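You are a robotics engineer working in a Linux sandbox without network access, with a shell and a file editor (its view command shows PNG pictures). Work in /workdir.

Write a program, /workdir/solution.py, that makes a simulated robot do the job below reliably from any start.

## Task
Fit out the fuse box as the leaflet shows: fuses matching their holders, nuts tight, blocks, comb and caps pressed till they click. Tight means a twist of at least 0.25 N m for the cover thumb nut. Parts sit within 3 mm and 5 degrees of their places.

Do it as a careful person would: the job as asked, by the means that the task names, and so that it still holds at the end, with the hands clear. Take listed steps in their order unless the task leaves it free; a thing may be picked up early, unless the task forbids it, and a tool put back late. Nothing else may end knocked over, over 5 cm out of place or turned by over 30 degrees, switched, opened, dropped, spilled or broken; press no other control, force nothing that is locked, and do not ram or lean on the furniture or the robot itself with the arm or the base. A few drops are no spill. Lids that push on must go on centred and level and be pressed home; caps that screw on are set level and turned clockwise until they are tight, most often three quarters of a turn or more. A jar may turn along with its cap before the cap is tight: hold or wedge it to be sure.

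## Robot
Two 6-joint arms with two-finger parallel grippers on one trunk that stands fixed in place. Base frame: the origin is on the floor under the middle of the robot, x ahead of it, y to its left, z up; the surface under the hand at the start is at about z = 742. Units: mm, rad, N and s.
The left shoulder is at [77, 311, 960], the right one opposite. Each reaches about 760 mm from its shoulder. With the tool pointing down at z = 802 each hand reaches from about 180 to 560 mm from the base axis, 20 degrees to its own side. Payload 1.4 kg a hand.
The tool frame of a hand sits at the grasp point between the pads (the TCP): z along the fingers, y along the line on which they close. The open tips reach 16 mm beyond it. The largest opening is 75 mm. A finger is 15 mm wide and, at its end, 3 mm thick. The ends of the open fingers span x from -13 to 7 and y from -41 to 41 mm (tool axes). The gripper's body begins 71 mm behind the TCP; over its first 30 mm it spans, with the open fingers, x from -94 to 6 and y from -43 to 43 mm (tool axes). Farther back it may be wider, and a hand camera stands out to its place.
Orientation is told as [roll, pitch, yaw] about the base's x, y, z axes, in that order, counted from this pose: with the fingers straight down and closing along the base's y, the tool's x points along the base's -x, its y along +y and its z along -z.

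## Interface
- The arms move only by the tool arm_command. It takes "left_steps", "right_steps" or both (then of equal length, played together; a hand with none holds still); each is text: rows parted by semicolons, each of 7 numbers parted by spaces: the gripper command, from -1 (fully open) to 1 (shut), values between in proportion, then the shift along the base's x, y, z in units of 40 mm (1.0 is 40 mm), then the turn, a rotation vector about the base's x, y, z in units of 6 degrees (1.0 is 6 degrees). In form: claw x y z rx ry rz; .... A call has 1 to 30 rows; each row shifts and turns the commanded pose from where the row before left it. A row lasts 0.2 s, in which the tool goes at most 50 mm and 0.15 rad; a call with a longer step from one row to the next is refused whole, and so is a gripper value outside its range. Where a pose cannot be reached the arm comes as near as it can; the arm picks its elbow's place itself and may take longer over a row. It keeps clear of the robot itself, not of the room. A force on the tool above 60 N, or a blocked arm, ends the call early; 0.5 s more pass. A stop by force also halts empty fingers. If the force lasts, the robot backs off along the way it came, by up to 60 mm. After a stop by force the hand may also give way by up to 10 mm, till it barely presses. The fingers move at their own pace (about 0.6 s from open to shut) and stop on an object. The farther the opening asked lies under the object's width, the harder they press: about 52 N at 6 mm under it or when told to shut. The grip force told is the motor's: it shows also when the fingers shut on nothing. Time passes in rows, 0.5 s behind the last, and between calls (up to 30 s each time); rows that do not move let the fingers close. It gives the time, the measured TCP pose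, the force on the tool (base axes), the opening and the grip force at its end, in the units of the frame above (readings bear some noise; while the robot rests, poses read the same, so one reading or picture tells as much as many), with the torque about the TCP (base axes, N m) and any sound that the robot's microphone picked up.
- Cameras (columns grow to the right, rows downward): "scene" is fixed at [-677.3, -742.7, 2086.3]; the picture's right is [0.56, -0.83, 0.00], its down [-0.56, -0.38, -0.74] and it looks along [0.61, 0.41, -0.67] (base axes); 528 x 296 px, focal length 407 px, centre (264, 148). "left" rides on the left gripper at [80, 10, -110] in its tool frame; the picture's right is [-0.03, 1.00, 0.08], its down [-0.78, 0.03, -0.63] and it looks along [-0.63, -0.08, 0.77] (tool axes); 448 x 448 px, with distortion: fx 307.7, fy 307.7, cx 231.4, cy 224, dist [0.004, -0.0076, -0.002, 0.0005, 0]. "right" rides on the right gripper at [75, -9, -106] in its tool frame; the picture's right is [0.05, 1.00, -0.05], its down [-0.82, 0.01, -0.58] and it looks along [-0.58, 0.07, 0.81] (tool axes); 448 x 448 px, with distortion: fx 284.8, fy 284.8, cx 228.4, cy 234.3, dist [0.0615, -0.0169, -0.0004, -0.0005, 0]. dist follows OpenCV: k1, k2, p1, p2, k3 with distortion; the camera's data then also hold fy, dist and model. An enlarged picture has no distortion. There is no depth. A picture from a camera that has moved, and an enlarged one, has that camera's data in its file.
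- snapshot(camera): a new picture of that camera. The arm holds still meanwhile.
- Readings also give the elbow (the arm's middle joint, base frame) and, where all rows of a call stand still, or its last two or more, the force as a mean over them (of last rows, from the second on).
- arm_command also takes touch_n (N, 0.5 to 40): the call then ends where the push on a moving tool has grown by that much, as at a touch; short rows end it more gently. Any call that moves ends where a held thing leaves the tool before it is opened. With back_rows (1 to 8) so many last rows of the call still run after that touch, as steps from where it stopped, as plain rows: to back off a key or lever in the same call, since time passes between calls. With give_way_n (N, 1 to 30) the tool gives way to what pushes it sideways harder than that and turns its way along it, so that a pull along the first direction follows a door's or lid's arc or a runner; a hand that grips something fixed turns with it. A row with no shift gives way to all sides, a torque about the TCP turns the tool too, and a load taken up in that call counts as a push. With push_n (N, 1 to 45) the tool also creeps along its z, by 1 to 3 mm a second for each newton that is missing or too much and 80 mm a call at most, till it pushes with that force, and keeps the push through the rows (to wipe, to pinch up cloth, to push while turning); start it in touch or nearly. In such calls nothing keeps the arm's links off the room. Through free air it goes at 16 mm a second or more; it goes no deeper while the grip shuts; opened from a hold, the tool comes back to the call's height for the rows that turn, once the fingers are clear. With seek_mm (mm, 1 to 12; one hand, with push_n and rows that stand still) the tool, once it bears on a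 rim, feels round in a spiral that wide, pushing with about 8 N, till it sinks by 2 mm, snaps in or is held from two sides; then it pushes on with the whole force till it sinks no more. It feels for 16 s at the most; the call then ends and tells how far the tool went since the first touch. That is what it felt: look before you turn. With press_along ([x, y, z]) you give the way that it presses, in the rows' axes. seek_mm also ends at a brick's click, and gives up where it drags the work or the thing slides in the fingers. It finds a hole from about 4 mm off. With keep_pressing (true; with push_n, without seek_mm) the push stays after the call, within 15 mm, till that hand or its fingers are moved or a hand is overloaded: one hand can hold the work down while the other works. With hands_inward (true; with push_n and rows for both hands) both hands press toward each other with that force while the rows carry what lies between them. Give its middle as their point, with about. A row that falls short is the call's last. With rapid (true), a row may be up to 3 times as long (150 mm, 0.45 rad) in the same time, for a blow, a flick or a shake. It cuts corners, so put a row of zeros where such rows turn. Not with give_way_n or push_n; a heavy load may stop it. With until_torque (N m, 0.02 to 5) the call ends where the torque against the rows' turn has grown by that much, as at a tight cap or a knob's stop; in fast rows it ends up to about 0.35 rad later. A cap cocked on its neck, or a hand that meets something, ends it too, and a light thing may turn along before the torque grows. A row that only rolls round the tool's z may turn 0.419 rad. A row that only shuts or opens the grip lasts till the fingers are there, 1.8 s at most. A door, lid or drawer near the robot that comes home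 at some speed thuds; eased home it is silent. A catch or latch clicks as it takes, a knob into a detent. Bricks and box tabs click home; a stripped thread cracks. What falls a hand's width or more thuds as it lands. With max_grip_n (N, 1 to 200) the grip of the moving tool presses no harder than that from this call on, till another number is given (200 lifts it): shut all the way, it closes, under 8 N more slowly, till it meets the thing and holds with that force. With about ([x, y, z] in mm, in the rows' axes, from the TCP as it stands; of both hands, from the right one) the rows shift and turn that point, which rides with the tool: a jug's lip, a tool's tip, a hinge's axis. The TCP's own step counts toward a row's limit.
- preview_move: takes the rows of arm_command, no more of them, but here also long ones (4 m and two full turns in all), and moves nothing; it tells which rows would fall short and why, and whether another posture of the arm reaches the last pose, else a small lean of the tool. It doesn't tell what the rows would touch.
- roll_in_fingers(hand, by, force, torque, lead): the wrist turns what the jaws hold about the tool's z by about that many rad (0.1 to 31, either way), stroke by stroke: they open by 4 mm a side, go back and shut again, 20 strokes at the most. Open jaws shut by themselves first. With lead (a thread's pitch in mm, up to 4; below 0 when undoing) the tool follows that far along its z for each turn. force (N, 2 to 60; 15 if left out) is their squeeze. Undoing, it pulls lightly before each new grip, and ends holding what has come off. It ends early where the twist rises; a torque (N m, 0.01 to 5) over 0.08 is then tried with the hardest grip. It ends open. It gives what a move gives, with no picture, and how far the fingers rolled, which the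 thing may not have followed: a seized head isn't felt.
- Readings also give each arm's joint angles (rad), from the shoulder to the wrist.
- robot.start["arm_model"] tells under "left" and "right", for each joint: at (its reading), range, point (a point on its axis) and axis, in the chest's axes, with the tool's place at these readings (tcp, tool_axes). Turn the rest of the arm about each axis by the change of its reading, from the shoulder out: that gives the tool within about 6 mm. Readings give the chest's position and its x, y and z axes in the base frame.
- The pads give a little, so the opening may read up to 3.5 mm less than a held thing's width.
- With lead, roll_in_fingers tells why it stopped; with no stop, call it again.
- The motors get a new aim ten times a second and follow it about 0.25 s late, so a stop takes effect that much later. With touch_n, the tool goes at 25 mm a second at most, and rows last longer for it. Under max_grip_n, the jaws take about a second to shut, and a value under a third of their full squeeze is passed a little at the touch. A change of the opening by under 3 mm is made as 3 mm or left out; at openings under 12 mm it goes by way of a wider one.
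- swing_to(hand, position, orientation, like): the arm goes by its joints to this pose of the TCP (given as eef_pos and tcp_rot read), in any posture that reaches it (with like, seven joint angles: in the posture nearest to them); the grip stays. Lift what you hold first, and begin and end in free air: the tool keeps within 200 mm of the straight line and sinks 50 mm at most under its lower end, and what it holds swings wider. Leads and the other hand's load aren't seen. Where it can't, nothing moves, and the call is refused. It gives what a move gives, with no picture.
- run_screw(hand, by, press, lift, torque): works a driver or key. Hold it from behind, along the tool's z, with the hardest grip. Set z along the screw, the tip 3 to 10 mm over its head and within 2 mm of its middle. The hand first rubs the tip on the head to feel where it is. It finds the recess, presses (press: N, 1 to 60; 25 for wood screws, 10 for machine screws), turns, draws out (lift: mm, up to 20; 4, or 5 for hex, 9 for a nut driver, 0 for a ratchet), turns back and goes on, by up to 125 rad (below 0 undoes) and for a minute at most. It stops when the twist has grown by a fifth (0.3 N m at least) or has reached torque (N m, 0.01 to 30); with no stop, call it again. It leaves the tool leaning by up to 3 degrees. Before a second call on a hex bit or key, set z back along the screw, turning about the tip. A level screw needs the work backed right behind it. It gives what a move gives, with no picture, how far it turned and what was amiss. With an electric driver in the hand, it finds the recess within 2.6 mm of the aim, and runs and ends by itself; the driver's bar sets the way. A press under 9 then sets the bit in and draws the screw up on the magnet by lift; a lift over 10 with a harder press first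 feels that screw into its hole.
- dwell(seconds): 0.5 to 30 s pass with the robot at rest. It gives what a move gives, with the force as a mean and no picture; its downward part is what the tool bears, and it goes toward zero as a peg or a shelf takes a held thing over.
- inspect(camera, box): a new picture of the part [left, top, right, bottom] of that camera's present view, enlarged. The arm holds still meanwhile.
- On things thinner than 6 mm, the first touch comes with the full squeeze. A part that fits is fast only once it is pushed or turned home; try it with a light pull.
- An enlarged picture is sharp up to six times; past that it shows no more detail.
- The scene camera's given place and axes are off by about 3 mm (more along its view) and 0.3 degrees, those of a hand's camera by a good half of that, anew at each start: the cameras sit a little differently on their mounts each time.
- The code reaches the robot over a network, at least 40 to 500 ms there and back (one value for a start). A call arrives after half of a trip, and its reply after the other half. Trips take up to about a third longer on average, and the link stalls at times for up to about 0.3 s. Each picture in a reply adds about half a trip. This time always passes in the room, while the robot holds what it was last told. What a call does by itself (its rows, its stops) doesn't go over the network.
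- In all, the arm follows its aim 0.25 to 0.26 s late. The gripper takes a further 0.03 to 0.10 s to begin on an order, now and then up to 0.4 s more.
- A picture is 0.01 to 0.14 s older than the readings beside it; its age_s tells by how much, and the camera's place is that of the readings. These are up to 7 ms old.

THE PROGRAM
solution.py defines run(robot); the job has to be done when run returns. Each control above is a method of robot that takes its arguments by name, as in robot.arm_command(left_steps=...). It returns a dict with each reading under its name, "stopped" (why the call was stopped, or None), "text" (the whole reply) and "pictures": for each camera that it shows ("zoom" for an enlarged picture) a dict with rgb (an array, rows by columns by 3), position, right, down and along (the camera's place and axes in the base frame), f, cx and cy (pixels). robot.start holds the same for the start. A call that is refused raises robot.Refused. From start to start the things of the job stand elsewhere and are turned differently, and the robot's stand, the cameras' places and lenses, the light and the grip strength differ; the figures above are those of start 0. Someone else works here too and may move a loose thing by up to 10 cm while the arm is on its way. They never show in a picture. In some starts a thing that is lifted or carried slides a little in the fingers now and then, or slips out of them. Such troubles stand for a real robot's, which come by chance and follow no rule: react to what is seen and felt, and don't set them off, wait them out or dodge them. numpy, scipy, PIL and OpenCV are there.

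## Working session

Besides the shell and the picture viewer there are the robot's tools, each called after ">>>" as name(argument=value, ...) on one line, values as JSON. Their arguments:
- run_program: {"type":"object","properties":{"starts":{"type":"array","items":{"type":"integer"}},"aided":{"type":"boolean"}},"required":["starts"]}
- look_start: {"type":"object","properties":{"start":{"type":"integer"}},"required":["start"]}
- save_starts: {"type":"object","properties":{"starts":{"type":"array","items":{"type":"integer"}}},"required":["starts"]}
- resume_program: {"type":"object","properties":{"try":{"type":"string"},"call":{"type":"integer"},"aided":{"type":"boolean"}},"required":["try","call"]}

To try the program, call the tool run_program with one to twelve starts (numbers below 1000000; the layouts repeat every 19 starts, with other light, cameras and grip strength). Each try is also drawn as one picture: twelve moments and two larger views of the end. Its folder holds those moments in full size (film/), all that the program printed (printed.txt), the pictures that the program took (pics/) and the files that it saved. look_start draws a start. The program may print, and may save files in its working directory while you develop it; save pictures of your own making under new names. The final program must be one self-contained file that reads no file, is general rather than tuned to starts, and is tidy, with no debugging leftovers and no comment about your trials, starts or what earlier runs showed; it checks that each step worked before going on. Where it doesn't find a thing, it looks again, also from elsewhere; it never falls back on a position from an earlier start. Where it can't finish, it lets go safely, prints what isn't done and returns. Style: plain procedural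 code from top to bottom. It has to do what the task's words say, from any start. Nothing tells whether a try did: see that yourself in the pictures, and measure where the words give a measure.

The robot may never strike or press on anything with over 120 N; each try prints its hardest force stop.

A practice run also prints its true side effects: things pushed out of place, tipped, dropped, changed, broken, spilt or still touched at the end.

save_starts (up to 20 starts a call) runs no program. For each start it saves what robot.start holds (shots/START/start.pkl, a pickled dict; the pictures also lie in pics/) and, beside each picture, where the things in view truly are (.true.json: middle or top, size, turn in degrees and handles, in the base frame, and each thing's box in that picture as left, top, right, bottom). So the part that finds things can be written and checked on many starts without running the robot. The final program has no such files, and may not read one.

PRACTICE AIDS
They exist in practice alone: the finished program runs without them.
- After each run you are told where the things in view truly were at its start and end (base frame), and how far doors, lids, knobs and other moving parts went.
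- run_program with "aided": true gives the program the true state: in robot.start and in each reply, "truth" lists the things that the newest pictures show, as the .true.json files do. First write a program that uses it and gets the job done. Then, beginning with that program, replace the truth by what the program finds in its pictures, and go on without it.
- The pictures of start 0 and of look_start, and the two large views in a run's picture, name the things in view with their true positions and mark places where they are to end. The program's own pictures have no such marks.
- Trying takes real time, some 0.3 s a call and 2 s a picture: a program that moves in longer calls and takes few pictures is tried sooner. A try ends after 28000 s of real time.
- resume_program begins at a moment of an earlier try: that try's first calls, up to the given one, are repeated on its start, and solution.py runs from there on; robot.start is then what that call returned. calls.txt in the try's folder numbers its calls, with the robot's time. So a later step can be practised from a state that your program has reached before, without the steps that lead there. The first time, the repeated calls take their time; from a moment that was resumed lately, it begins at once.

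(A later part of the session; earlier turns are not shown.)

```bash
cd /workdir && cat src/a_kin.py src/f_move.py
```

```text
import functools
import itertools
import math
from contextlib import suppress
from types import SimpleNamespace as Record

import cv2
import numpy as np
from scipy import ndimage
from scipy.spatial import ConvexHull, cKDTree
from scipy.spatial.transform import Rotation

# ---------------------------------------------------------------------------
# Rigid motions: 4 x 4 matrices in mm and rad, singly or in arrays
# ---------------------------------------------------------------------------
DEG = math.pi / 180
EX, EY, EZ = np.eye(3)
HANDS = ("left", "right")


def length(v):
    return np.linalg.norm(v, axis=-1)


def unit(v):
    return np.asarray(v) / np.maximum(length(v), 1e-12)[..., None]


def rot(axis, angle=1.0):
    vectors = np.asarray(angle, float)[..., None] * axis
    return Rotation.from_rotvec(vectors.reshape(-1, 3)).as_matrix().reshape(vectors.shape + (3,))


def rotvec(R):
    return Rotation.from_matrix(R.reshape(-1, 3, 3)).as_rotvec().reshape(R.shape[:-1])


def pose(R, position=(0, 0, 0)):
    T = np.zeros(np.broadcast_shapes(np.shape(R)[:-2], np.shape(position)[:-1]) + (4, 4))
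    T[..., :3, :3], T[..., :3, 3], T[..., 3, 3] = R, position, 1
    return T


def shift(vector):
    return pose(np.eye(3), vector)


def spin(axis, angle):
    return pose(rot(axis, angle))


def times(R, v):
    return (R @ np.asarray(v, float)[..., None])[..., 0]


def inverse(T):
    R = T[..., :3, :3].swapaxes(-1, -2)
    return pose(R, -times(R, T[..., :3, 3]))


def apply(T, points):
    """One point, or a list of points, carried by each pose."""
    points = np.asarray(points, float)
    if points.ndim == 1:
        return T[..., :3, :3] @ points + T[..., :3, 3]
    return points @ T[..., :3, :3].swapaxes(-1, -2) + T[..., None, :3, 3]


def nudged(T, step):
    return T @ pose(rot(step[..., :3]), step[..., 3:])


def difference(A, B):
    """The turn and the shift that lead from pose A to pose B, in A's frame."""
    D = inverse(A) @ B
    return np.concatenate([rotvec(D[..., :3, :3]), D[..., :3, 3]], -1)


# ---------------------------------------------------------------------------
# Arm kinematics. Joints: azimuth, shoulder, elbow, wrist pitch, wrist yaw, roll
# ---------------------------------------------------------------------------
SIDE = {"left": 1.0, "right": -1.0}
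TOOL_DOWN = np.diag([-1.0, 1.0, -1.0])
SHOULDER_OUT, UPPER_ARM, FOREARM, ELBOW_BEND, WRIST_LINK = 20.0, 264.0, 252.2, 0.2402, 73.9
WRIST_IN_TOOL = np.array([-44.0, 0.0, -166.4])
JOINT_LOW = np.array([-2.5, -1.535, 0.24, -1.535, -1.535, -2.059])
JOINT_HIGH = np.array([2.5, 2.059, 3.054, 1.535, 1.535, 2.059])
JOINT_USUAL = np.array([0.0, 0.6, 1.6, 1.0, 0.0, 0.0])
JOINT_LAG = np.array([0.0024, 0.0047, 0.004, 0.0022, 0.003, 0.003])
JOINT_STIFFNESS = np.array([80.0, 80.0, 80.0, 10.0, 10.0, 10.0])

# How far the true arm may differ from its readings: the joints' offsets, gains, give under weight and play,
# a turn and a shift of the whole arm, and the seat of the camera on the hand.
ERROR_SPREAD = np.concatenate([
    np.array([0.5, 0.5, 0.5, 2.5, 2.5, 2.5]) * DEG, np.full(6, 0.4 * DEG),
    np.array([0.01, 0.05, 0.05, 0.5, 0.5, 0.5]) * DEG, np.full(6, 0.1 * DEG),
    np.repeat([1.0 * DEG, 12.0], 3), np.repeat([0.2 * DEG, 1.8], 3)])


def arm_base(hand):
    return np.array([60.0, 300.0 * SIDE[hand], 960.1])


def read_joints(reply, hand):
    q, s = reply[hand + "_joint angles"], SIDE[hand]
    return np.array([-s * q[0], q[1], q[3], q[4], s * (q[5] - math.pi / 2), s * q[6]])


def read_pose(reply, hand):
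    turn = Rotation.from_euler("xyz", reply[hand + "_tcp_rot"]).as_matrix()
    return pose(turn @ TOOL_DOWN, reply[hand + "_eef_pos"])


def arm_chain(hand, q):
    """The tool's pose, and a point and the axis of each joint."""
    heading = rot(EZ, q[..., 0])
    out, across = heading[..., 0], heading[..., 1]
    points = [arm_base(hand) + 0 * out, arm_base(hand) + SHOULDER_OUT * out]
    pitch = np.cumsum(q[..., 1:4], -1) - (0, ELBOW_BEND, 0)
    for k, link in enumerate((UPPER_ARM, FOREARM, WRIST_LINK)):
        points.append(points[-1] + link * (np.sin(pitch[..., k, None]) * out + np.cos(pitch[..., k, None]) * EZ))
    wrist = heading @ rot(EY, pitch[..., 2] - math.pi)
    R = wrist @ rot(EX, q[..., 4]) @ rot(EZ, q[..., 5]) @ TOOL_DOWN
    axes = np.stack([heading[..., 2], across, across, across, wrist[..., 0], -R[..., 2]], -2)
    return pose(R, points[-1] - R @ WRIST_IN_TOOL), np.stack(points + points[-1:], -2), axes


def arm_joints(hand, T):
    """The joints for a tool pose, and the room left to their limits (rad; below 0: out of reach)."""
    R, p = T[..., :3, :3], T[..., :3, 3]
    wrist = p + R @ WRIST_IN_TOOL - arm_base(hand)
    azimuth = np.arctan2(wrist[..., 1], wrist[..., 0])
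    c, s = np.cos(azimuth), np.sin(azimuth)
    z_out = R[..., 0, 2] * c + R[..., 1, 2] * s
    yaw = np.arcsin(np.clip(R[..., 1, 2] * c - R[..., 0, 2] * s, -1, 1))
    pitch = np.arctan2(z_out, R[..., 2, 2]) % (2 * math.pi)
    r = np.hypot(wrist[..., 0], wrist[..., 1]) - SHOULDER_OUT - WRIST_LINK * np.sin(pitch)
    h = wrist[..., 2] - WRIST_LINK * np.cos(pitch)
    cosine = (r * r + h * h - UPPER_ARM ** 2 - FOREARM ** 2) / (2 * UPPER_ARM * FOREARM)
    bend = np.arccos(np.clip(cosine, -1, 1))
    lift = np.arctan2(r, h) - np.arctan2(FOREARM * np.sin(bend), UPPER_ARM + FOREARM * np.cos(bend))
    hinge = np.stack([-np.cos(pitch) * c, -np.cos(pitch) * s, np.sin(pitch)], -1)
    roll = np.arctan2(-(R[..., :, 1] * hinge).sum(-1), -(R[..., :, 0] * hinge).sum(-1))
    elbow = bend + ELBOW_BEND
    q = np.stack([azimuth, lift, elbow, pitch - lift - elbow, yaw, roll], -1)
    room = np.minimum(q - JOINT_LOW, JOINT_HIGH - q)
    room[..., 2] = np.where(cosine > 1, 1 - cosine, np.minimum(room[..., 2], 2 * (1 - cosine)))
    return q, room.min(-1)


def weight_torques(T, points, axes):
    """Roughly what the arm's own weight puts on each joint (N m)."""
    centres = np.stack([points[..., 1:3, :].mean(-2), points[..., 2:4, :].mean(-2),
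                        points[..., 4, :] + 50 * axes[..., 4, :], apply(T, (-44, 0, -160)), apply(T, (-40, 0, -90))], -2)
    borne = np.triu(np.ones((6, 6)))[:, 1:] * (1.3, 1.0, 0.46, 0.35, 0.7)
    levers = borne @ centres - borne.sum(1)[:, None] * points
    return 9.81e-3 * (np.cross(levers, -EZ) * axes).sum(-1)


def joint_errors(hand, errors, q):
    """How far the joints truly are from the readings q. The whole arm's turn and shift fade as it stretches out."""
    offset, gain, give, play, whole, _ = np.split(errors, 6, -1)
    T, points, axes = arm_chain(hand, q)
    jacobian = np.concatenate([axes, np.cross(axes, arm_base(hand) - points)], -1).swapaxes(-1, -2)
    change = times(np.linalg.inv(jacobian + 1e-7 * np.eye(6)), whole)
    change /= np.maximum(np.abs(change).max(-1, keepdims=True) / 0.15, 1)
    torques = weight_torques(T, points, axes)
    return change + offset + gain * (q - JOINT_USUAL) + give * torques + play * np.tanh(torques / 0.03)


def true_tool(hand, errors, q):
    return arm_chain(hand, q + joint_errors(hand, errors, q))[0]


def joints_for(arm, T):
    """The joint readings at which the tool truly has the pose T, and the room left to their limits."""
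    true, room = arm_joints(arm.hand, T)
    q = true - arm.errors[:6]
    for _ in range(3):
        q = true - joint_errors(arm.hand, arm.errors, np.maximum(q, JOINT_LOW + 0.01))
    bend = np.minimum(q, true)[..., 2] - ELBOW_BEND
    return q, np.where(bend > 0, np.minimum(np.minimum(q - JOINT_LOW, JOINT_HIGH - q).min(-1), bend ** 2), -0.01)


# ---------------------------------------------------------------------------
# Moving and looking
# ---------------------------------------------------------------------------
FULL_OPENING, PAD_Z = 75.0, 10.0


class Trouble(Exception):
    """A step did not work; the text says what was seen or felt."""


def take_in(world, reply):
    for arm in world.arms:
        arm.q = arm_joints(arm.hand, read_pose(reply, arm.hand))[0]
        arm.gap = reply[arm.hand + "_finger_gap"]
        arm.force = np.array(reply.get(arm.hand + "_mean force", reply[arm.hand + "_contact_force"]))
        arm.torque = np.array(reply[arm.hand + "_ft_torque"])
        if arm.held:
            arm.held.T = tool_pose(arm) @ inverse(arm.grasp)
            arm.held.last_seen = centre_of(arm.held)
    log_reply(reply)
    world.clicks += "click" in reply["text"] or "snap" in reply["text"]


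def other_arm(world, arm):
    return world.arms[arm is world.arms[0]]


def tool_pose(arm):
    return true_tool(arm.hand, arm.errors, arm.q)


def joint_path(hand, start, end, pace=1.0):
    """The joints after each row of an even move; pace 1 is as fast as rows may go."""
    poses = arm_chain(hand, np.linspace(start, end, 21))[0]
    steps = difference(poses[:-1], poses[1:])
    rows = 20 * max(length(steps[:, :3]).max() / 0.145, length(steps[:, 3:]).max() / 45) / pace
    return list(np.linspace(start, end, int(rows) + 2)[1:])


def play(world, arm, stops, pace=1.0, still=0, **options):
    """Command the arm through these joint settings, with the fingers told to go to arm.opening."""
    path = [arm.command]
    for q in stops:
        path += joint_path(arm.hand, path[-1], np.clip(q, JOINT_LOW + 0.005, JOINT_HIGH - 0.005), pace)
    path += path[-1:] * still
    for first in range(0, len(path) - 1, 30):
        part = np.array(path[first:first + 31])
        T = arm_chain(arm.hand, part)[0]
        rows = np.column_stack([np.full(len(T) - 1, 1 - 2 * arm.opening / FULL_OPENING), np.diff(T[:, :3, 3], axis=0) / 40,
                                rotvec(T[1:, :3, :3] @ T[:-1, :3, :3].swapaxes(1, 2)) / (6 * DEG)])
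        text = ";".join(" ".join(f"{value:.5f}" for value in row) for row in rows)
        reply = world.robot.arm_command(**{arm.hand + "_steps": text}, **options)
        take_in(world, reply)
        arm.command = part[-1]
        if reply["stopped"] or "out of reach" in reply["text"]:
            take_in(world, world.robot.dwell(seconds=1))
            arm.command, arm.bias = arm.q, 0.0
            raise Trouble(reply["stopped"] or "the arm did not get there")


def steer(world, arm, poses, pace=0.3, push=0.0, **options):
    """Lead the tool through these poses. The command runs ahead by what the joints' friction holds back,
    and by what makes their springs push down with so many newtons."""
    q, room = joints_for(arm, np.array(poses))
    if room.min() < 0:
        raise Trouble(f"that is out of the {arm.hand} arm's reach")
    T, points, axes = arm_chain(arm.hand, q)
    q += arm.bias + JOINT_LAG * np.clip(np.diff([arm.q, *q], axis=0) / 0.002, -1, 1) * (push == 0)
    q -= 1e-3 * push * np.cross(axes, T[:, None, :3, 3] - points)[..., 2] / JOINT_STIFFNESS
    play(world, arm, q, pace, **options)


def settle(world, arm, T, tolerance, tries=6, point=PAD_Z * EZ):
    """Bring the tool to T in free air, till this point of it is no more than the tolerance off sideways."""
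    goal = joints_for(arm, T)[0]
    for k in range(tries):
        off = apply(tool_pose(arm), point) - apply(T, point)
        if length(off * (1, 1, 0.4)) < tolerance and length(difference(tool_pose(arm), T)[:3]) < 0.02:
            break
        if np.abs(goal - arm.q).max() > 0.02:
            steer(world, arm, [T])
        else:
            play(world, arm, [arm.command + 0.8 * (goal - arm.q)], 0.3)
        lead = arm.command - arm.q
        arm.bias = np.clip(arm.bias, lead - 1.4 * JOINT_LAG, lead + 1.4 * JOINT_LAG)
    world.settled.append((k, round(float(length(off * (1, 1, 0.4))), 1)))  # dev


def set_opening(world, arm, opening, **options):
    arm.opening = min(max(opening, 0.0), FULL_OPENING)
    play(world, arm, [], still=2, **options)


def hand_body(arm):
    """What a hand hides from the other hand's camera."""
    x, y, z = arm.mount[:3, 3]
    behind = [rod(-44, 0, 42, (-215, -100), "black", 0), cuboid((0, x + 25), (y - 20, y + 20), (z - 35, z + 15), "black", 0)]
    return gripper_shape(round(arm.gap)) + behind, tool_pose(arm)


def picture(world, arm, box=(0, 0, 448, 448)):
    shot = world.robot.inspect(camera=arm.hand, box=[int(v) for v in box])["pictures"]["zoom"]
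    camera, (solids, T) = true_camera(arm, arm.errors, arm.q), hand_body(other_arm(world, arm))
    riders = [(gripper_shape(round(arm.gap)), inverse(tool_pose(arm)) @ camera), (solids, inverse(T) @ camera)]
    return Record(image=cv2.GaussianBlur(shot["rgb"], (0, 0), 0.7), f=shot["f"], arm=arm, q=arm.q,
                  centre=np.array([shot["cx"], shot["cy"]]) - 0.5, camera=camera,
                  riders=[(solids, inverse(P)) for solids, P in riders if unit(inverse(P)[:3, 3])[2] > 0.5])


def close_up(world, arm, points, margin=10):
    """An enlarged picture of these points, with a margin in mm."""
    seen = apply(inverse(true_camera(arm, arm.errors, arm.q)), points)
    at = project(arm.lens, seen).clip(0, 448)
    side = np.clip(np.ptp(at, axis=0).max() + 2 * margin * arm.lens.f / max(seen[:, 2].mean(), 50), 90, 448)
    corner = np.clip((at.min(0) + at.max(0) - side) / 2, 0, 448 - side).astype(int)
    return picture(world, arm, (*corner, *(corner + int(side))))


def new_world(robot):
    world = Record(robot=robot, arms=[], things=[], table_z=740.0, size=1.0, clicks=0, unexplored=UNEXPLORED, reserved=[])
    for hand in HANDS:
        shot = robot.start["pictures"][hand]
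        u, _, v = np.linalg.svd(np.stack([shot["right"], shot["down"], shot["along"]], 1))
        start = read_pose(robot.start, hand)
        world.arms.append(Record(
            hand=hand, errors=np.zeros(len(ERROR_SPREAD)), mount=inverse(start) @ pose(u @ v, shot["position"]),
            lens=Record(f=shot["f"], centre=np.array([shot["cx"], shot["cy"]])),
            command=arm_joints(hand, start)[0], bias=0.0, opening=FULL_OPENING, held=None))
    kit = ([("box", None), ("leaflet", None), ("cover", None), ("rack", None)] + [("holder", c) for c in COLOURS]
           + [("isolator", None), ("comb", None)] + [("fuse", c) for c in COLOURS] + [("cap", None)] * 4 + [("nut", None)] * 2)
    world.things = [Record(kind=kind, colour=colour, size=1.0, T=None, ends_known=False, seat=None, number=k)
                    for k, (kind, colour) in enumerate(kit)]
    world.box, world.leaflet = world.things[:2]
    world.settled = []  # dev
    take_in(world, robot.start)
    return world
```

```bash
cd /workdir && cat src/g_room.py src/i_plan.py
```

```text
# ---------------------------------------------------------------------------
# Room to move: height maps of all that stands about, against balls that cover a hand and its arm
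# ---------------------------------------------------------------------------
MAP_CORNER, MAP_SIZE = np.array([-200, -1000]), np.array([1300, 2000])
TIGHT, EASY, HAND_BALL, ARM_BALL = 1, 4, 11, 45
ROBOT_BODY = [cuboid((-150, 166), 650, (0, 922), "black"), rod(0, 0, 90, (0, 2000), "black"),
              rod(60, 300, 60, (0, 1010), "black"), rod(60, -300, 60, (0, 1010), "black")]
UNEXPLORED = [cuboid((150, 1100), 900, (0, 860), "black"), cuboid((700, 1100), 900, (0, 1050), "black")]
TUCKED, FOLDED = np.array([[0.0, 1.4, 1.3], [-0.7, 2.0, 1.4]])


def height_maps(floor, bodies):
    """For each size of ball: the least height of its centre, in tenths of a mm, over each square mm."""
    slabs = []
    for solids, T in bodies:
        for s in solids:
            corners = apply(T, s.corners)
            low, high = corners[:, 2].min(), corners[:, 2].max()
            if s.paint == "paper":
                foot, ridge = corners[corners[:, 2] < low + 50], corners[corners[:, 2] > high - 50]
                slabs += [(low + (t + 0.02) * (high - low), (foot[:, None] * (1 - t) + ridge * t).reshape(-1, 3))
                          for t in np.arange(0, 1, 0.02)]
            else:
                slabs.append((high, corners))
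    maps = {radius: np.full(MAP_SIZE[::-1], 10 * (floor + (TIGHT if radius == EASY else radius)), np.int16)
            for radius in (TIGHT, EASY, HAND_BALL, ARM_BALL)}
    for top, corners in sorted(slabs, key=lambda slab: slab[0]):
        outline = cv2.convexHull((16 * (corners[:, :2] - MAP_CORNER)).astype(np.int32))
        for radius, heights in maps.items():
            level = int(10 * (top + (TIGHT if radius == EASY else radius)))
            cv2.fillConvexPoly(heights, outline, level, shift=4)
            cv2.polylines(heights, [outline], True, level, max(2 * radius - 2, 1), shift=4)
    return maps


def surroundings(world, but=None, also=()):
    return height_maps(world.table_z, [*bodies_of(world, but), *also, (ROBOT_BODY + world.unexplored, np.eye(4))])


def headroom(heights, centres):
    at = (centres[..., :2] - MAP_CORNER + 0.5).astype(int).clip(0, MAP_SIZE - 1)
    return (centres[..., 2] - 0.1 * heights[at[..., 1], at[..., 0]]).min(-1)


def spaced(low, high, step):
    return np.linspace(low, high, math.ceil(length(np.atleast_1d(np.subtract(high, low))) / step) + 1)


@functools.lru_cache(None)
def gripper_balls(opening):
    """Points on the ends of the fingers, and the centres of larger balls for the rest of the gripper."""
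    def fingers(levels, inset, step):
        return [(x, side * (opening / 2 + y), z) for z in levels for side in (-1, 1)
                for x in spaced(np.interp(z, (-55, -25, 0, 16), (-92, -50, -25, -5)) + inset, 6.5 - inset, step)
                for y in (inset, np.interp(z, (-45, -15, 16), (23, 8.5, 3)) - inset)]

    body = list(itertools.product(spaced(-88, 0, 18), spaced(-37, 37, 19), (-77, -97)))
    return np.array(fingers((16, 12, 7, 1, -6, -14), 0, 7)), np.array(fingers((-25, -39, -53, -66), 6, 17) + body)


def hand_balls(arm, opening):
    tips, body = gripper_balls(round(opening))
    camera = apply(arm.mount, list(itertools.product((-8, 8), (-8, 8), (-18, -2))))
    return tips, np.concatenate([body, camera, spaced(camera.mean(0), (0, 0, -125), 15)])


def arm_balls(arm, q):
    T, points, axes = arm_chain(arm.hand, q)
    elbow, hinge, wrist = np.moveaxis(points[..., 2:5, :], -2, 0)
    return np.stack([*np.linspace(elbow, hinge, 7), (hinge + wrist) / 2, wrist, wrist + 72 * axes[..., 4, :],
                     apply(T, (-44, 0, -130))], -2)


def arm_cloud(arm):
    """An arm as a searchable cloud of balls of the hand's size."""
    shell = (ARM_BALL - HAND_BALL) * unit(list(itertools.product((-1, 0, 1), repeat=3)))
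    hand = apply(tool_pose(arm), np.concatenate(hand_balls(arm, arm.gap)))
    return cKDTree(np.concatenate([hand, (arm_balls(arm, arm.q)[:, None] + shell).reshape(-1, 3)]))


def outline_points(thing, step=10):
    return np.concatenate([spaced(edge[0], edge[1], step) for s in solids_of(thing) for edge in s.edges[:40]])


def load_of(arm):
    return apply(inverse(arm.grasp), outline_points(arm.held)) if arm.held else None


def clearance(arm, q, opening, maps, tip_ball=TIGHT, cloud=None, load=None):
    """How far (mm) the arm keeps clear of everything at each joint setting. A load is points in the tool's frame."""
    T = true_tool(arm.hand, arm.errors, q)
    tips, body = hand_balls(arm, opening)
    tips = tips if load is None else np.concatenate([tips, load])
    room = np.full(q.shape[:-1], 100.0)
    for centres, radius in ((apply(T, tips), tip_ball), (apply(T, body), HAND_BALL), (arm_balls(arm, q), ARM_BALL)):
        room = np.minimum(room, headroom(maps[radius], centres))
        if cloud:
            room = np.minimum(room, cloud.query(centres, distance_upper_bound=radius + 45)[0].min(-1) - radius - HAND_BALL)
    return room


def way_to(arm, goal, maps, cloud):
    """The stops of a short and clear way to a joint setting, with the arm drawn up and in as far as needed; or None."""
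    load = load_of(arm)

    def drawn_in(q, share):
        return np.concatenate([q[:1], FOLDED if share > 1 else q[1:4] + share * (TUCKED - q[1:4]), q[4:]])

    def narrowest(stops):
        path = np.concatenate([spaced(a, b, 0.03) for a, b in zip([arm.q] + stops, stops)])
        room = clearance(arm, path, max(arm.gap, arm.opening), maps, HAND_BALL, cloud, load)
        return (room - np.linspace(min(room[0] - 3, 20), min(room[-1] - 3, 20), len(room))).min()

    ways = []
    for shares in sorted(itertools.product((0, 0.2, 0.5, 1, 2), repeat=2), key=sum):
        stops = [drawn_in(q, share) for q, share in zip((arm.q, goal), shares) if share] + [goal]
        ways.append((narrowest(stops), stops))
        if ways[-1][0] >= 0:
            break
    room, stops = max(ways, key=lambda way: way[0])
    return stops if room > -12 else None


def travel(world, arm, goal):
    stops = way_to(arm, goal, surroundings(world, arm.held), arm_cloud(other_arm(world, arm)))
    if stops is None:
        raise Trouble(f"the {arm.hand} arm has no clear way")
    arm.bias = 0.0
    play(world, arm, stops, 0.7 if arm.held else 1.0, 2)


def park(world, arm):
    goal = np.array([1.2 * SIDE[arm.hand], *TUCKED, 0, 0])
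    if length(arm.q - goal) > 0.1:
        travel(world, arm, goal)


def strain(room):
    """A cost that grows as the joints come near their limits."""
    return np.where(room > 0.02, 0.03 / np.maximum(room, 0.02), np.inf)


def in_sight(eye, points, bodies):
    """Which of these points the bodies leave in sight of an eye."""
    depth = cast(points - eye, [(solids, shift(-eye) @ T) for solids, T in bodies])[0]
    return depth > 1 - 2 / length(points - eye)


def viewpoint(world, arm, points, dislike, distance, but=None, roll=None):
    """Joints at which the hand's camera sees these points beyond its fingers, from about this distance.

    Dislike gives a cost for each direction from the points to the camera."""
    other, centre = other_arm(world, arm), points.mean(0)
    grid = np.array([(around, down, twist, distance * factor) for down in np.arange(0, 81, 10) * DEG
                     for around in np.linspace(0, 2 * math.pi, int(1 + 24 * math.sin(down)), endpoint=False)
                     for twist in np.arange(0, 360, 24) * DEG for factor in (1, 1.25, 1.6)])
    cameras = shift(centre) @ spin(EZ, grid[:, 0]) @ spin(EY, math.pi + grid[:, 1]) @ spin(EZ, grid[:, 2])
    cameras = cameras @ shift(-grid[:, 3:] * EZ) @ spin(EX, -0.32)
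    q, room = joints_for(arm, cameras @ inverse(arm.mount))
    eyes = cameras[:, :3, 3]
    cost = dislike(unit(eyes - centre)) + grid[:, 3] / distance + strain(room - 0.05)
    cost += 0.05 * length(q - arm.q) if roll is None else 0.6 * np.abs(q[:, 5] - roll)
    maps, cloud, bodies = surroundings(world), arm_cloud(other), bodies_of(world, but) + [hand_body(other)]
    least, best = np.inf, None
    for batch in np.array_split(np.argsort(cost), 40):
        if cost[batch[0]] < least:
            for k in batch[clearance(arm, q[batch], FULL_OPENING, maps, HAND_BALL, cloud) > 25]:
                total = cost[k] + (cost[k] < least and 2 * (1 - in_sight(eyes[k], points, bodies).mean()))
                if total < least and way_to(arm, q[k], maps, cloud):
                    least, best = total, q[k]
    if best is None:
        raise Trouble(f"the {arm.hand} camera has no place to look from")
    return best


def look_from(world, arm, points, direction, distance, but=None, roll=None):
    """With the other arm out of the way, bring the camera to look at these points from about this direction."""
    park(world, other_arm(world, arm))
    arm.opening = FULL_OPENING
    travel(world, arm, viewpoint(world, arm, np.array(points), lambda d: 2 * length(d - unit(direction)), distance, but, roll))


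# ---------------------------------------------------------------------------
# Planning: which hand takes a part, by which grip, and where it is put down or handed over on the way
# ---------------------------------------------------------------------------
BLOCK_Z = 24.5
HANDY_PLACES, REGRIP_PLACES = ((360, 380), (360, -380)), ((330, 0), (380, 300), (380, -300))
# How far a part goes straight down onto its seat, and how far the hand may lean there (degrees)
STRAIGHT = {"isolator": 21, "holder": 21, "comb": 12, "cover": 21, "nut": 18, "fuse": 28, "cap": 18}
MOST_LEAN = {"isolator": 32, "holder": 32, "comb": 42, "cover": 52, "nut": 42, "fuse": 52, "cap": 42}


def seat_of(world, thing, place):
    """The pose in the box's frame of a part in this slot (from the isolator's, which is 0) or on this side."""
    x = SLOT_EDGES[place:place + 2].mean() if thing.kind != "nut" else STUD_X * place
    return shift(world.size * np.array({
        "comb": (4.1, TERMINAL_Y, BLOCK_Z + SHOULDER_Z - 8.6), "cover": (0, 0, RIM_Z), "nut": (x, 0, RIM_Z + COVER_Z),
        "fuse": (x, 0, BLOCK_Z + SHOULDER_Z), "cap": (x, 0, BLOCK_Z + NOSE_Z)}.get(thing.kind, (x, 0, BLOCK_Z))))


def grip_table(rows):
    return Record(T=np.reshape([row[0] for row in rows], (-1, 4, 4)), width=np.array([row[1] for row in rows]),
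                  cost=np.array([row[2] for row in rows]))


@functools.lru_cache(None)
def grips_of(kind, size):
    """The ways to hold a kind of thing: the tool's pose in the thing's frame, the width held, and a cost."""
    half = 17.8 if kind == "isolator" else 10.8
    pinches = {
        "cover": [((x, -45.85, 40), EY, 14.9, abs(x) / 50) for x in (0, -25, 25)]
                 + [((x, 0, 27), EX, 39.2, 1) for x in (-82.4, 82.4)] + [((0, 42.45, 27), EY, 39.2, 1)],
        "comb": [((0, y, 21.5), EX, 24, abs(y) / 3) for y in (0, -3, 3)] + [((0, 0, 22.5), EY, 9.6, 0)]
                + [((x, y, 11.55), EZ, 5.9, 1) for x in (-36, -31, 36) for y in (-4, 4)],
        "fuse": [((x, 0, 33), EY, 10, abs(x) / 7) for x in (0, -3.5, 3.5)],
        "cap": [((0, 0, 14), EY, 18.8, 0)] + [((x, 0, 18), EY, 18.8, 1) for x in (-2, 2)],
        "nut": [((0, 0, 11), EY, 24.6, 0)] + [((x, 0, 13.5), EY, 24.6, 1) for x in (-2, 2)],
    }.get(kind, [((x, 0, 44), EY, 44, abs(x) / 20) for x in (0, -4, 4)]
          + [((0, y, z), EX, 2 * half, 1) for y, z in ((0, 40), (-30, 18), (30, 18))]
          + [((0, y, 14.9), EZ, SHOULDER_Z, 1) for y in (-35, 35)])
    angles, grips = np.arange(0, 360, 5) * DEG, []
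    for point, axis, width, cost in pinches:
        for y in (axis, -axis):
            z = rot(axis, angles) @ np.roll(axis, 1)
            frames = pose(np.stack([np.cross(y, z), y + 0 * z, z], -1), size * np.array(point) - PAD_Z * z)
            grips += [(T, size * width, cost) for T in frames]
    return grip_table(grips)


def alike_poses(thing, T):
    """Groups of poses that a round thing's symmetry makes the same as T; those in a group differ only in heading."""
    if thing.kind not in ROUND:
        return [T[None]]
    end_over_end = shift(2 * middle_of(solids_of(thing)) * EZ) @ spin(EY, math.pi)
    if abs(T[2, 2]) > 0.5:
        return [T @ spin(EZ, np.arange(0, 180, 15) * DEG)]
    return [T[None], (T @ end_over_end)[None]][:1 + (thing.kind == "fuse")]


def slanted_grips(world, thing):
    """Grips with one finger lower than the other. They reach farther, but serve only to bring a thing nearer."""
    grips, found = grips_of(thing.kind, thing.size), []
    height = np.ptp(apply(thing.T, corners_of(solids_of(thing)))[:, 2])
    for T, width in zip(thing.T @ grips.T, grips.width):
        for slant in np.array([-35, -25, -15, 15, 25, 35]) * DEG if T[2, 2] < -0.55 else ():
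            slanted = T @ shift(14 * EZ) @ spin(EX, slant) @ shift(-14 * EZ)
            across = round(width + 0.5 * height * abs(slant))
            tips = apply(slanted, gripper_balls(across + 7)[0][:12])[:, 2]
            if (width + 3) * abs(slanted[2, 1]) < height - 4:
                slanted[2, 3] += world.table_z + max(1.3 - tips.min(), height - 9 - tips.reshape(2, -1).min(1).max())
                found.append((inverse(thing.T) @ slanted, across, 3 + 8 * abs(slant)))
    return grip_table(found)


def grip_costs(world, thing, poses, grips, maps, straight=12, spare=7):
    """What each grip of each arm costs (endless if it can't be had) at poses that differ only in heading and place."""
    costs = np.full((len(poses), 2, len(grips.T)), np.inf)
    alone = height_maps(world.table_z, [(solids_of(thing), poses[0])])
    lean = np.arccos(-(poses[0] @ grips.T)[:, 2, 2].clip(-1, 1))
    for (k, arm), width in itertools.product(enumerate(world.arms), np.unique(grips.width[lean < 70 * DEG])):
        which = np.flatnonzero((lean < 70 * DEG) & (grips.width == width))
        tips, body = (apply(poses[0] @ grips.T[which], balls) for balls in hand_balls(arm, width + 7))
        which = which[(headroom(alone[TIGHT], tips) > 0) & (headroom(alone[HAND_BALL], body) > 0)]
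        rows, columns = np.nonzero(arm_joints(arm.hand, poses[:, None] @ grips.T[which])[1] > -0.1)
        if len(rows):
            q, room = joints_for(arm, poses[rows] @ grips.T[which[columns]])
            room = np.minimum(room, arm_joints(arm.hand, shift(straight * EZ) @ arm_chain(arm.hand, q)[0])[1])
            cost = strain(room)
            cramped = (clearance(arm, q, width + 12, maps, EASY) < 1) & (cost < np.inf)
            if cramped.any():
                cost[cramped] += np.where(clearance(arm, q[cramped], width + spare, maps) < 0, np.inf, 0.5)
                cost[cramped] += 3 * (clearance(arm, q[cramped], width - 2, maps) < 0)
            costs[rows, k, which[columns]] = cost
    return costs + 0.8 * lean ** 2 + 0.3 * grips.cost


def seat_costs(world, thing, seat):
    """The poses on a seat, and the costs of the grips there."""
    poses, grips = alike_poses(thing, world.box.T @ seat)[0], grips_of(thing.kind, thing.size)
    costs = grip_costs(world, thing, poses, grips, surroundings(world, thing), STRAIGHT[thing.kind] + 5, 3)
    lean = np.arccos(-grips.T[:, 2, 2].clip(-1, 1)) / (MOST_LEAN[thing.kind] * DEG)
    return poses, costs + np.where((lean < 1) & (grips.cost < 1), 1.5 * lean ** 2, np.inf)


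def free_spots(world, thing, maps, wishes):
    """For each wished place, a spot on the table near it that has room for the thing and the fingers."""
    room = 10 * ndimage.distance_transform_edt(maps[HAND_BALL][::10, ::10] < 10 * (world.table_z + HAND_BALL + 2))
    room -= length(np.ptp(corners_of(solids_of(thing))[:, :2], axis=0)) / 2
    places = MAP_CORNER + 10 * np.stack(np.indices(room.shape)[::-1], -1)
    scores = [np.where(room > 0, np.minimum(room, 45), -1e4) - 0.2 * length(places - wish) for wish in wishes]
    return [(*places.reshape(-1, 2)[score.argmax()], world.table_z) for score in scores]


def rests_of(world, thing, may_turn=True):
    """How the thing can be put down: as it lies or, with a sure grip, nearer to upright."""
    rests = [shift(-np.append(centre_of(thing)[:2], world.table_z)) @ laid_flat(world, thing, thing.T)]
    if thing.T[2, 2] < 0.5 and thing.kind != "comb" and may_turn:
        rests += resting_poses(thing.kind, solids_of(thing))[:1 + (thing.T[2, 2] < -0.5)]
    return rests


def stations(world, thing, rests, grips, maps, wishes):
    """Poses in which the thing can be put down near these places, and the costs of the grips there."""
    places = shift(free_spots(world, thing, maps, wishes))[:, None] @ spin(EZ, np.arange(0, 360, 20) * DEG)
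    groups = [places.reshape(-1, 4, 4) @ rest for rest in rests]
    return np.concatenate(groups), np.concatenate([grip_costs(world, thing, g, grips, maps, 25) for g in groups])


def handovers(world, thing, grips, to_go):
    """For each grip of each arm: the cost onward if the other hand takes the thing over, in what pose and by which grip."""
    turns = np.array(list(itertools.product(range(0, 360, 20), (-35, 0, 35), range(-90, 91, 30)))) * DEG
    poses = pose(Rotation.from_euler("ZYX", turns).as_matrix(), (380, 0, world.table_z + 190))
    T = poses[:, None] @ grips.T
    efforts = [strain(arm_joints(arm.hand, T)[1] - 0.15) + np.where(T[..., 2, 2] < -0.25, 0, np.inf)
               + np.where(SIDE[arm.hand] * apply(T, WRIST_IN_TOOL)[..., 1] > 70, 0, np.inf) for arm in world.arms]
    costs, meetings = np.full(to_go.shape, np.inf), {}
    for k, (giver, taker) in enumerate((world.arms, world.arms[::-1])):
        for taken in np.argsort(to_go[1 - k])[:min(12, np.isfinite(to_go[1 - k]).sum())]:
            clouds = [cKDTree(apply(grips.T[taken], balls)) for balls in hand_balls(taker, grips.width[taken] + 14)]
            both = efforts[k] + efforts[1 - k][:, taken, None] + to_go[1 - k, taken] + 2
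            for given in np.flatnonzero(both.min(0) < costs[k]):
                room = min(cloud.query(apply(grips.T[given], balls))[0].min() - radius - other_radius
                           for balls, radius in zip(hand_balls(giver, grips.width[given] + 10), (2, HAND_BALL))
                           for cloud, other_radius in zip(clouds, (2, HAND_BALL)))
                if room > 1 and both[:, given].min() + 6 / room < costs[k, given]:
                    costs[k, given] = both[:, given].min() + 6 / room
                    meetings[k, given] = poses[both[:, given].argmin()], taken
    return costs, meetings


def pick_costs(world, thing, grips, also=()):
    maps, groups = surroundings(world, thing, also), alike_poses(thing, thing.T)
    return np.concatenate(groups), np.concatenate([grip_costs(world, thing, g, grips, maps) for g in groups])


def best_leg(world, grips, starts, picks, to_go):
    """The start of the cheapest way: its pose, arm and grip."""
    start, k, grip = np.unravel_index((picks + to_go).argmin(), picks.shape)
    return Record(start=starts[start], arm=world.arms[k], index=(k, grip), grip=grips.T[grip], width=grips.width[grip],
                  cost=(picks + to_go).min(), end=None, taken=None)


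def leg_to_seat(world, thing, seat):
    """The next leg of a part's way: to its seat, to the other hand, or to a place on the table to be gripped anew."""
    grips = grips_of(thing.kind, thing.size)
    (starts, picks), (seats, mounts) = pick_costs(world, thing, grips), seat_costs(world, thing, seat)
    finish = mounts.min(0)
    leg = best_leg(world, grips, starts, picks, finish)
    if leg.cost > 2.5 + picks.min():
        places, puts = stations(world, thing, rests_of(world, thing), grips, surroundings(world, thing), REGRIP_PLACES)
        handed, meetings = handovers(world, thing, grips, finish) if thing.kind == "comb" else (finish, {})
        to_go = np.minimum(finish, handed)
        for _ in range(4):
            by_table = puts + (puts + to_go).min((1, 2), keepdims=True) + 1.5
            to_go = np.minimum(to_go, by_table.min(0))
        leg = best_leg(world, grips, starts, picks, to_go)
        if to_go[leg.index] < min(finish[leg.index], handed[leg.index]):
            leg.end = places[by_table[(..., *leg.index)].argmin()]
        elif to_go[leg.index] < finish[leg.index]:
            meeting, taken = meetings[leg.index]
            leg.taken = Record(start=meeting, grip=grips.T[taken], width=grips.width[taken])
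            leg.index = 1 - leg.index[0], taken
    leg.seat = inverse(world.box.T) @ seats[mounts[(..., *leg.index)].argmin()]
    return leg


def leg_aside(world, thing, grips):
    """A leg to a handy place on the table, where the thing should stand upright if that is easily done."""
    starts, picks = pick_costs(world, thing, grips)
    rests = rests_of(world, thing, grips is grips_of(thing.kind, thing.size))
    places, puts = stations(world, thing, rests, grips, surroundings(world, thing, world.reserved), HANDY_PLACES)
    puts += 2 * (places[:, 2, 2, None, None] < 0.5)
    leg = best_leg(world, grips, starts, picks, puts.min(0))
    leg.end = places[puts[(..., *leg.index)].argmin()]
    return leg
```

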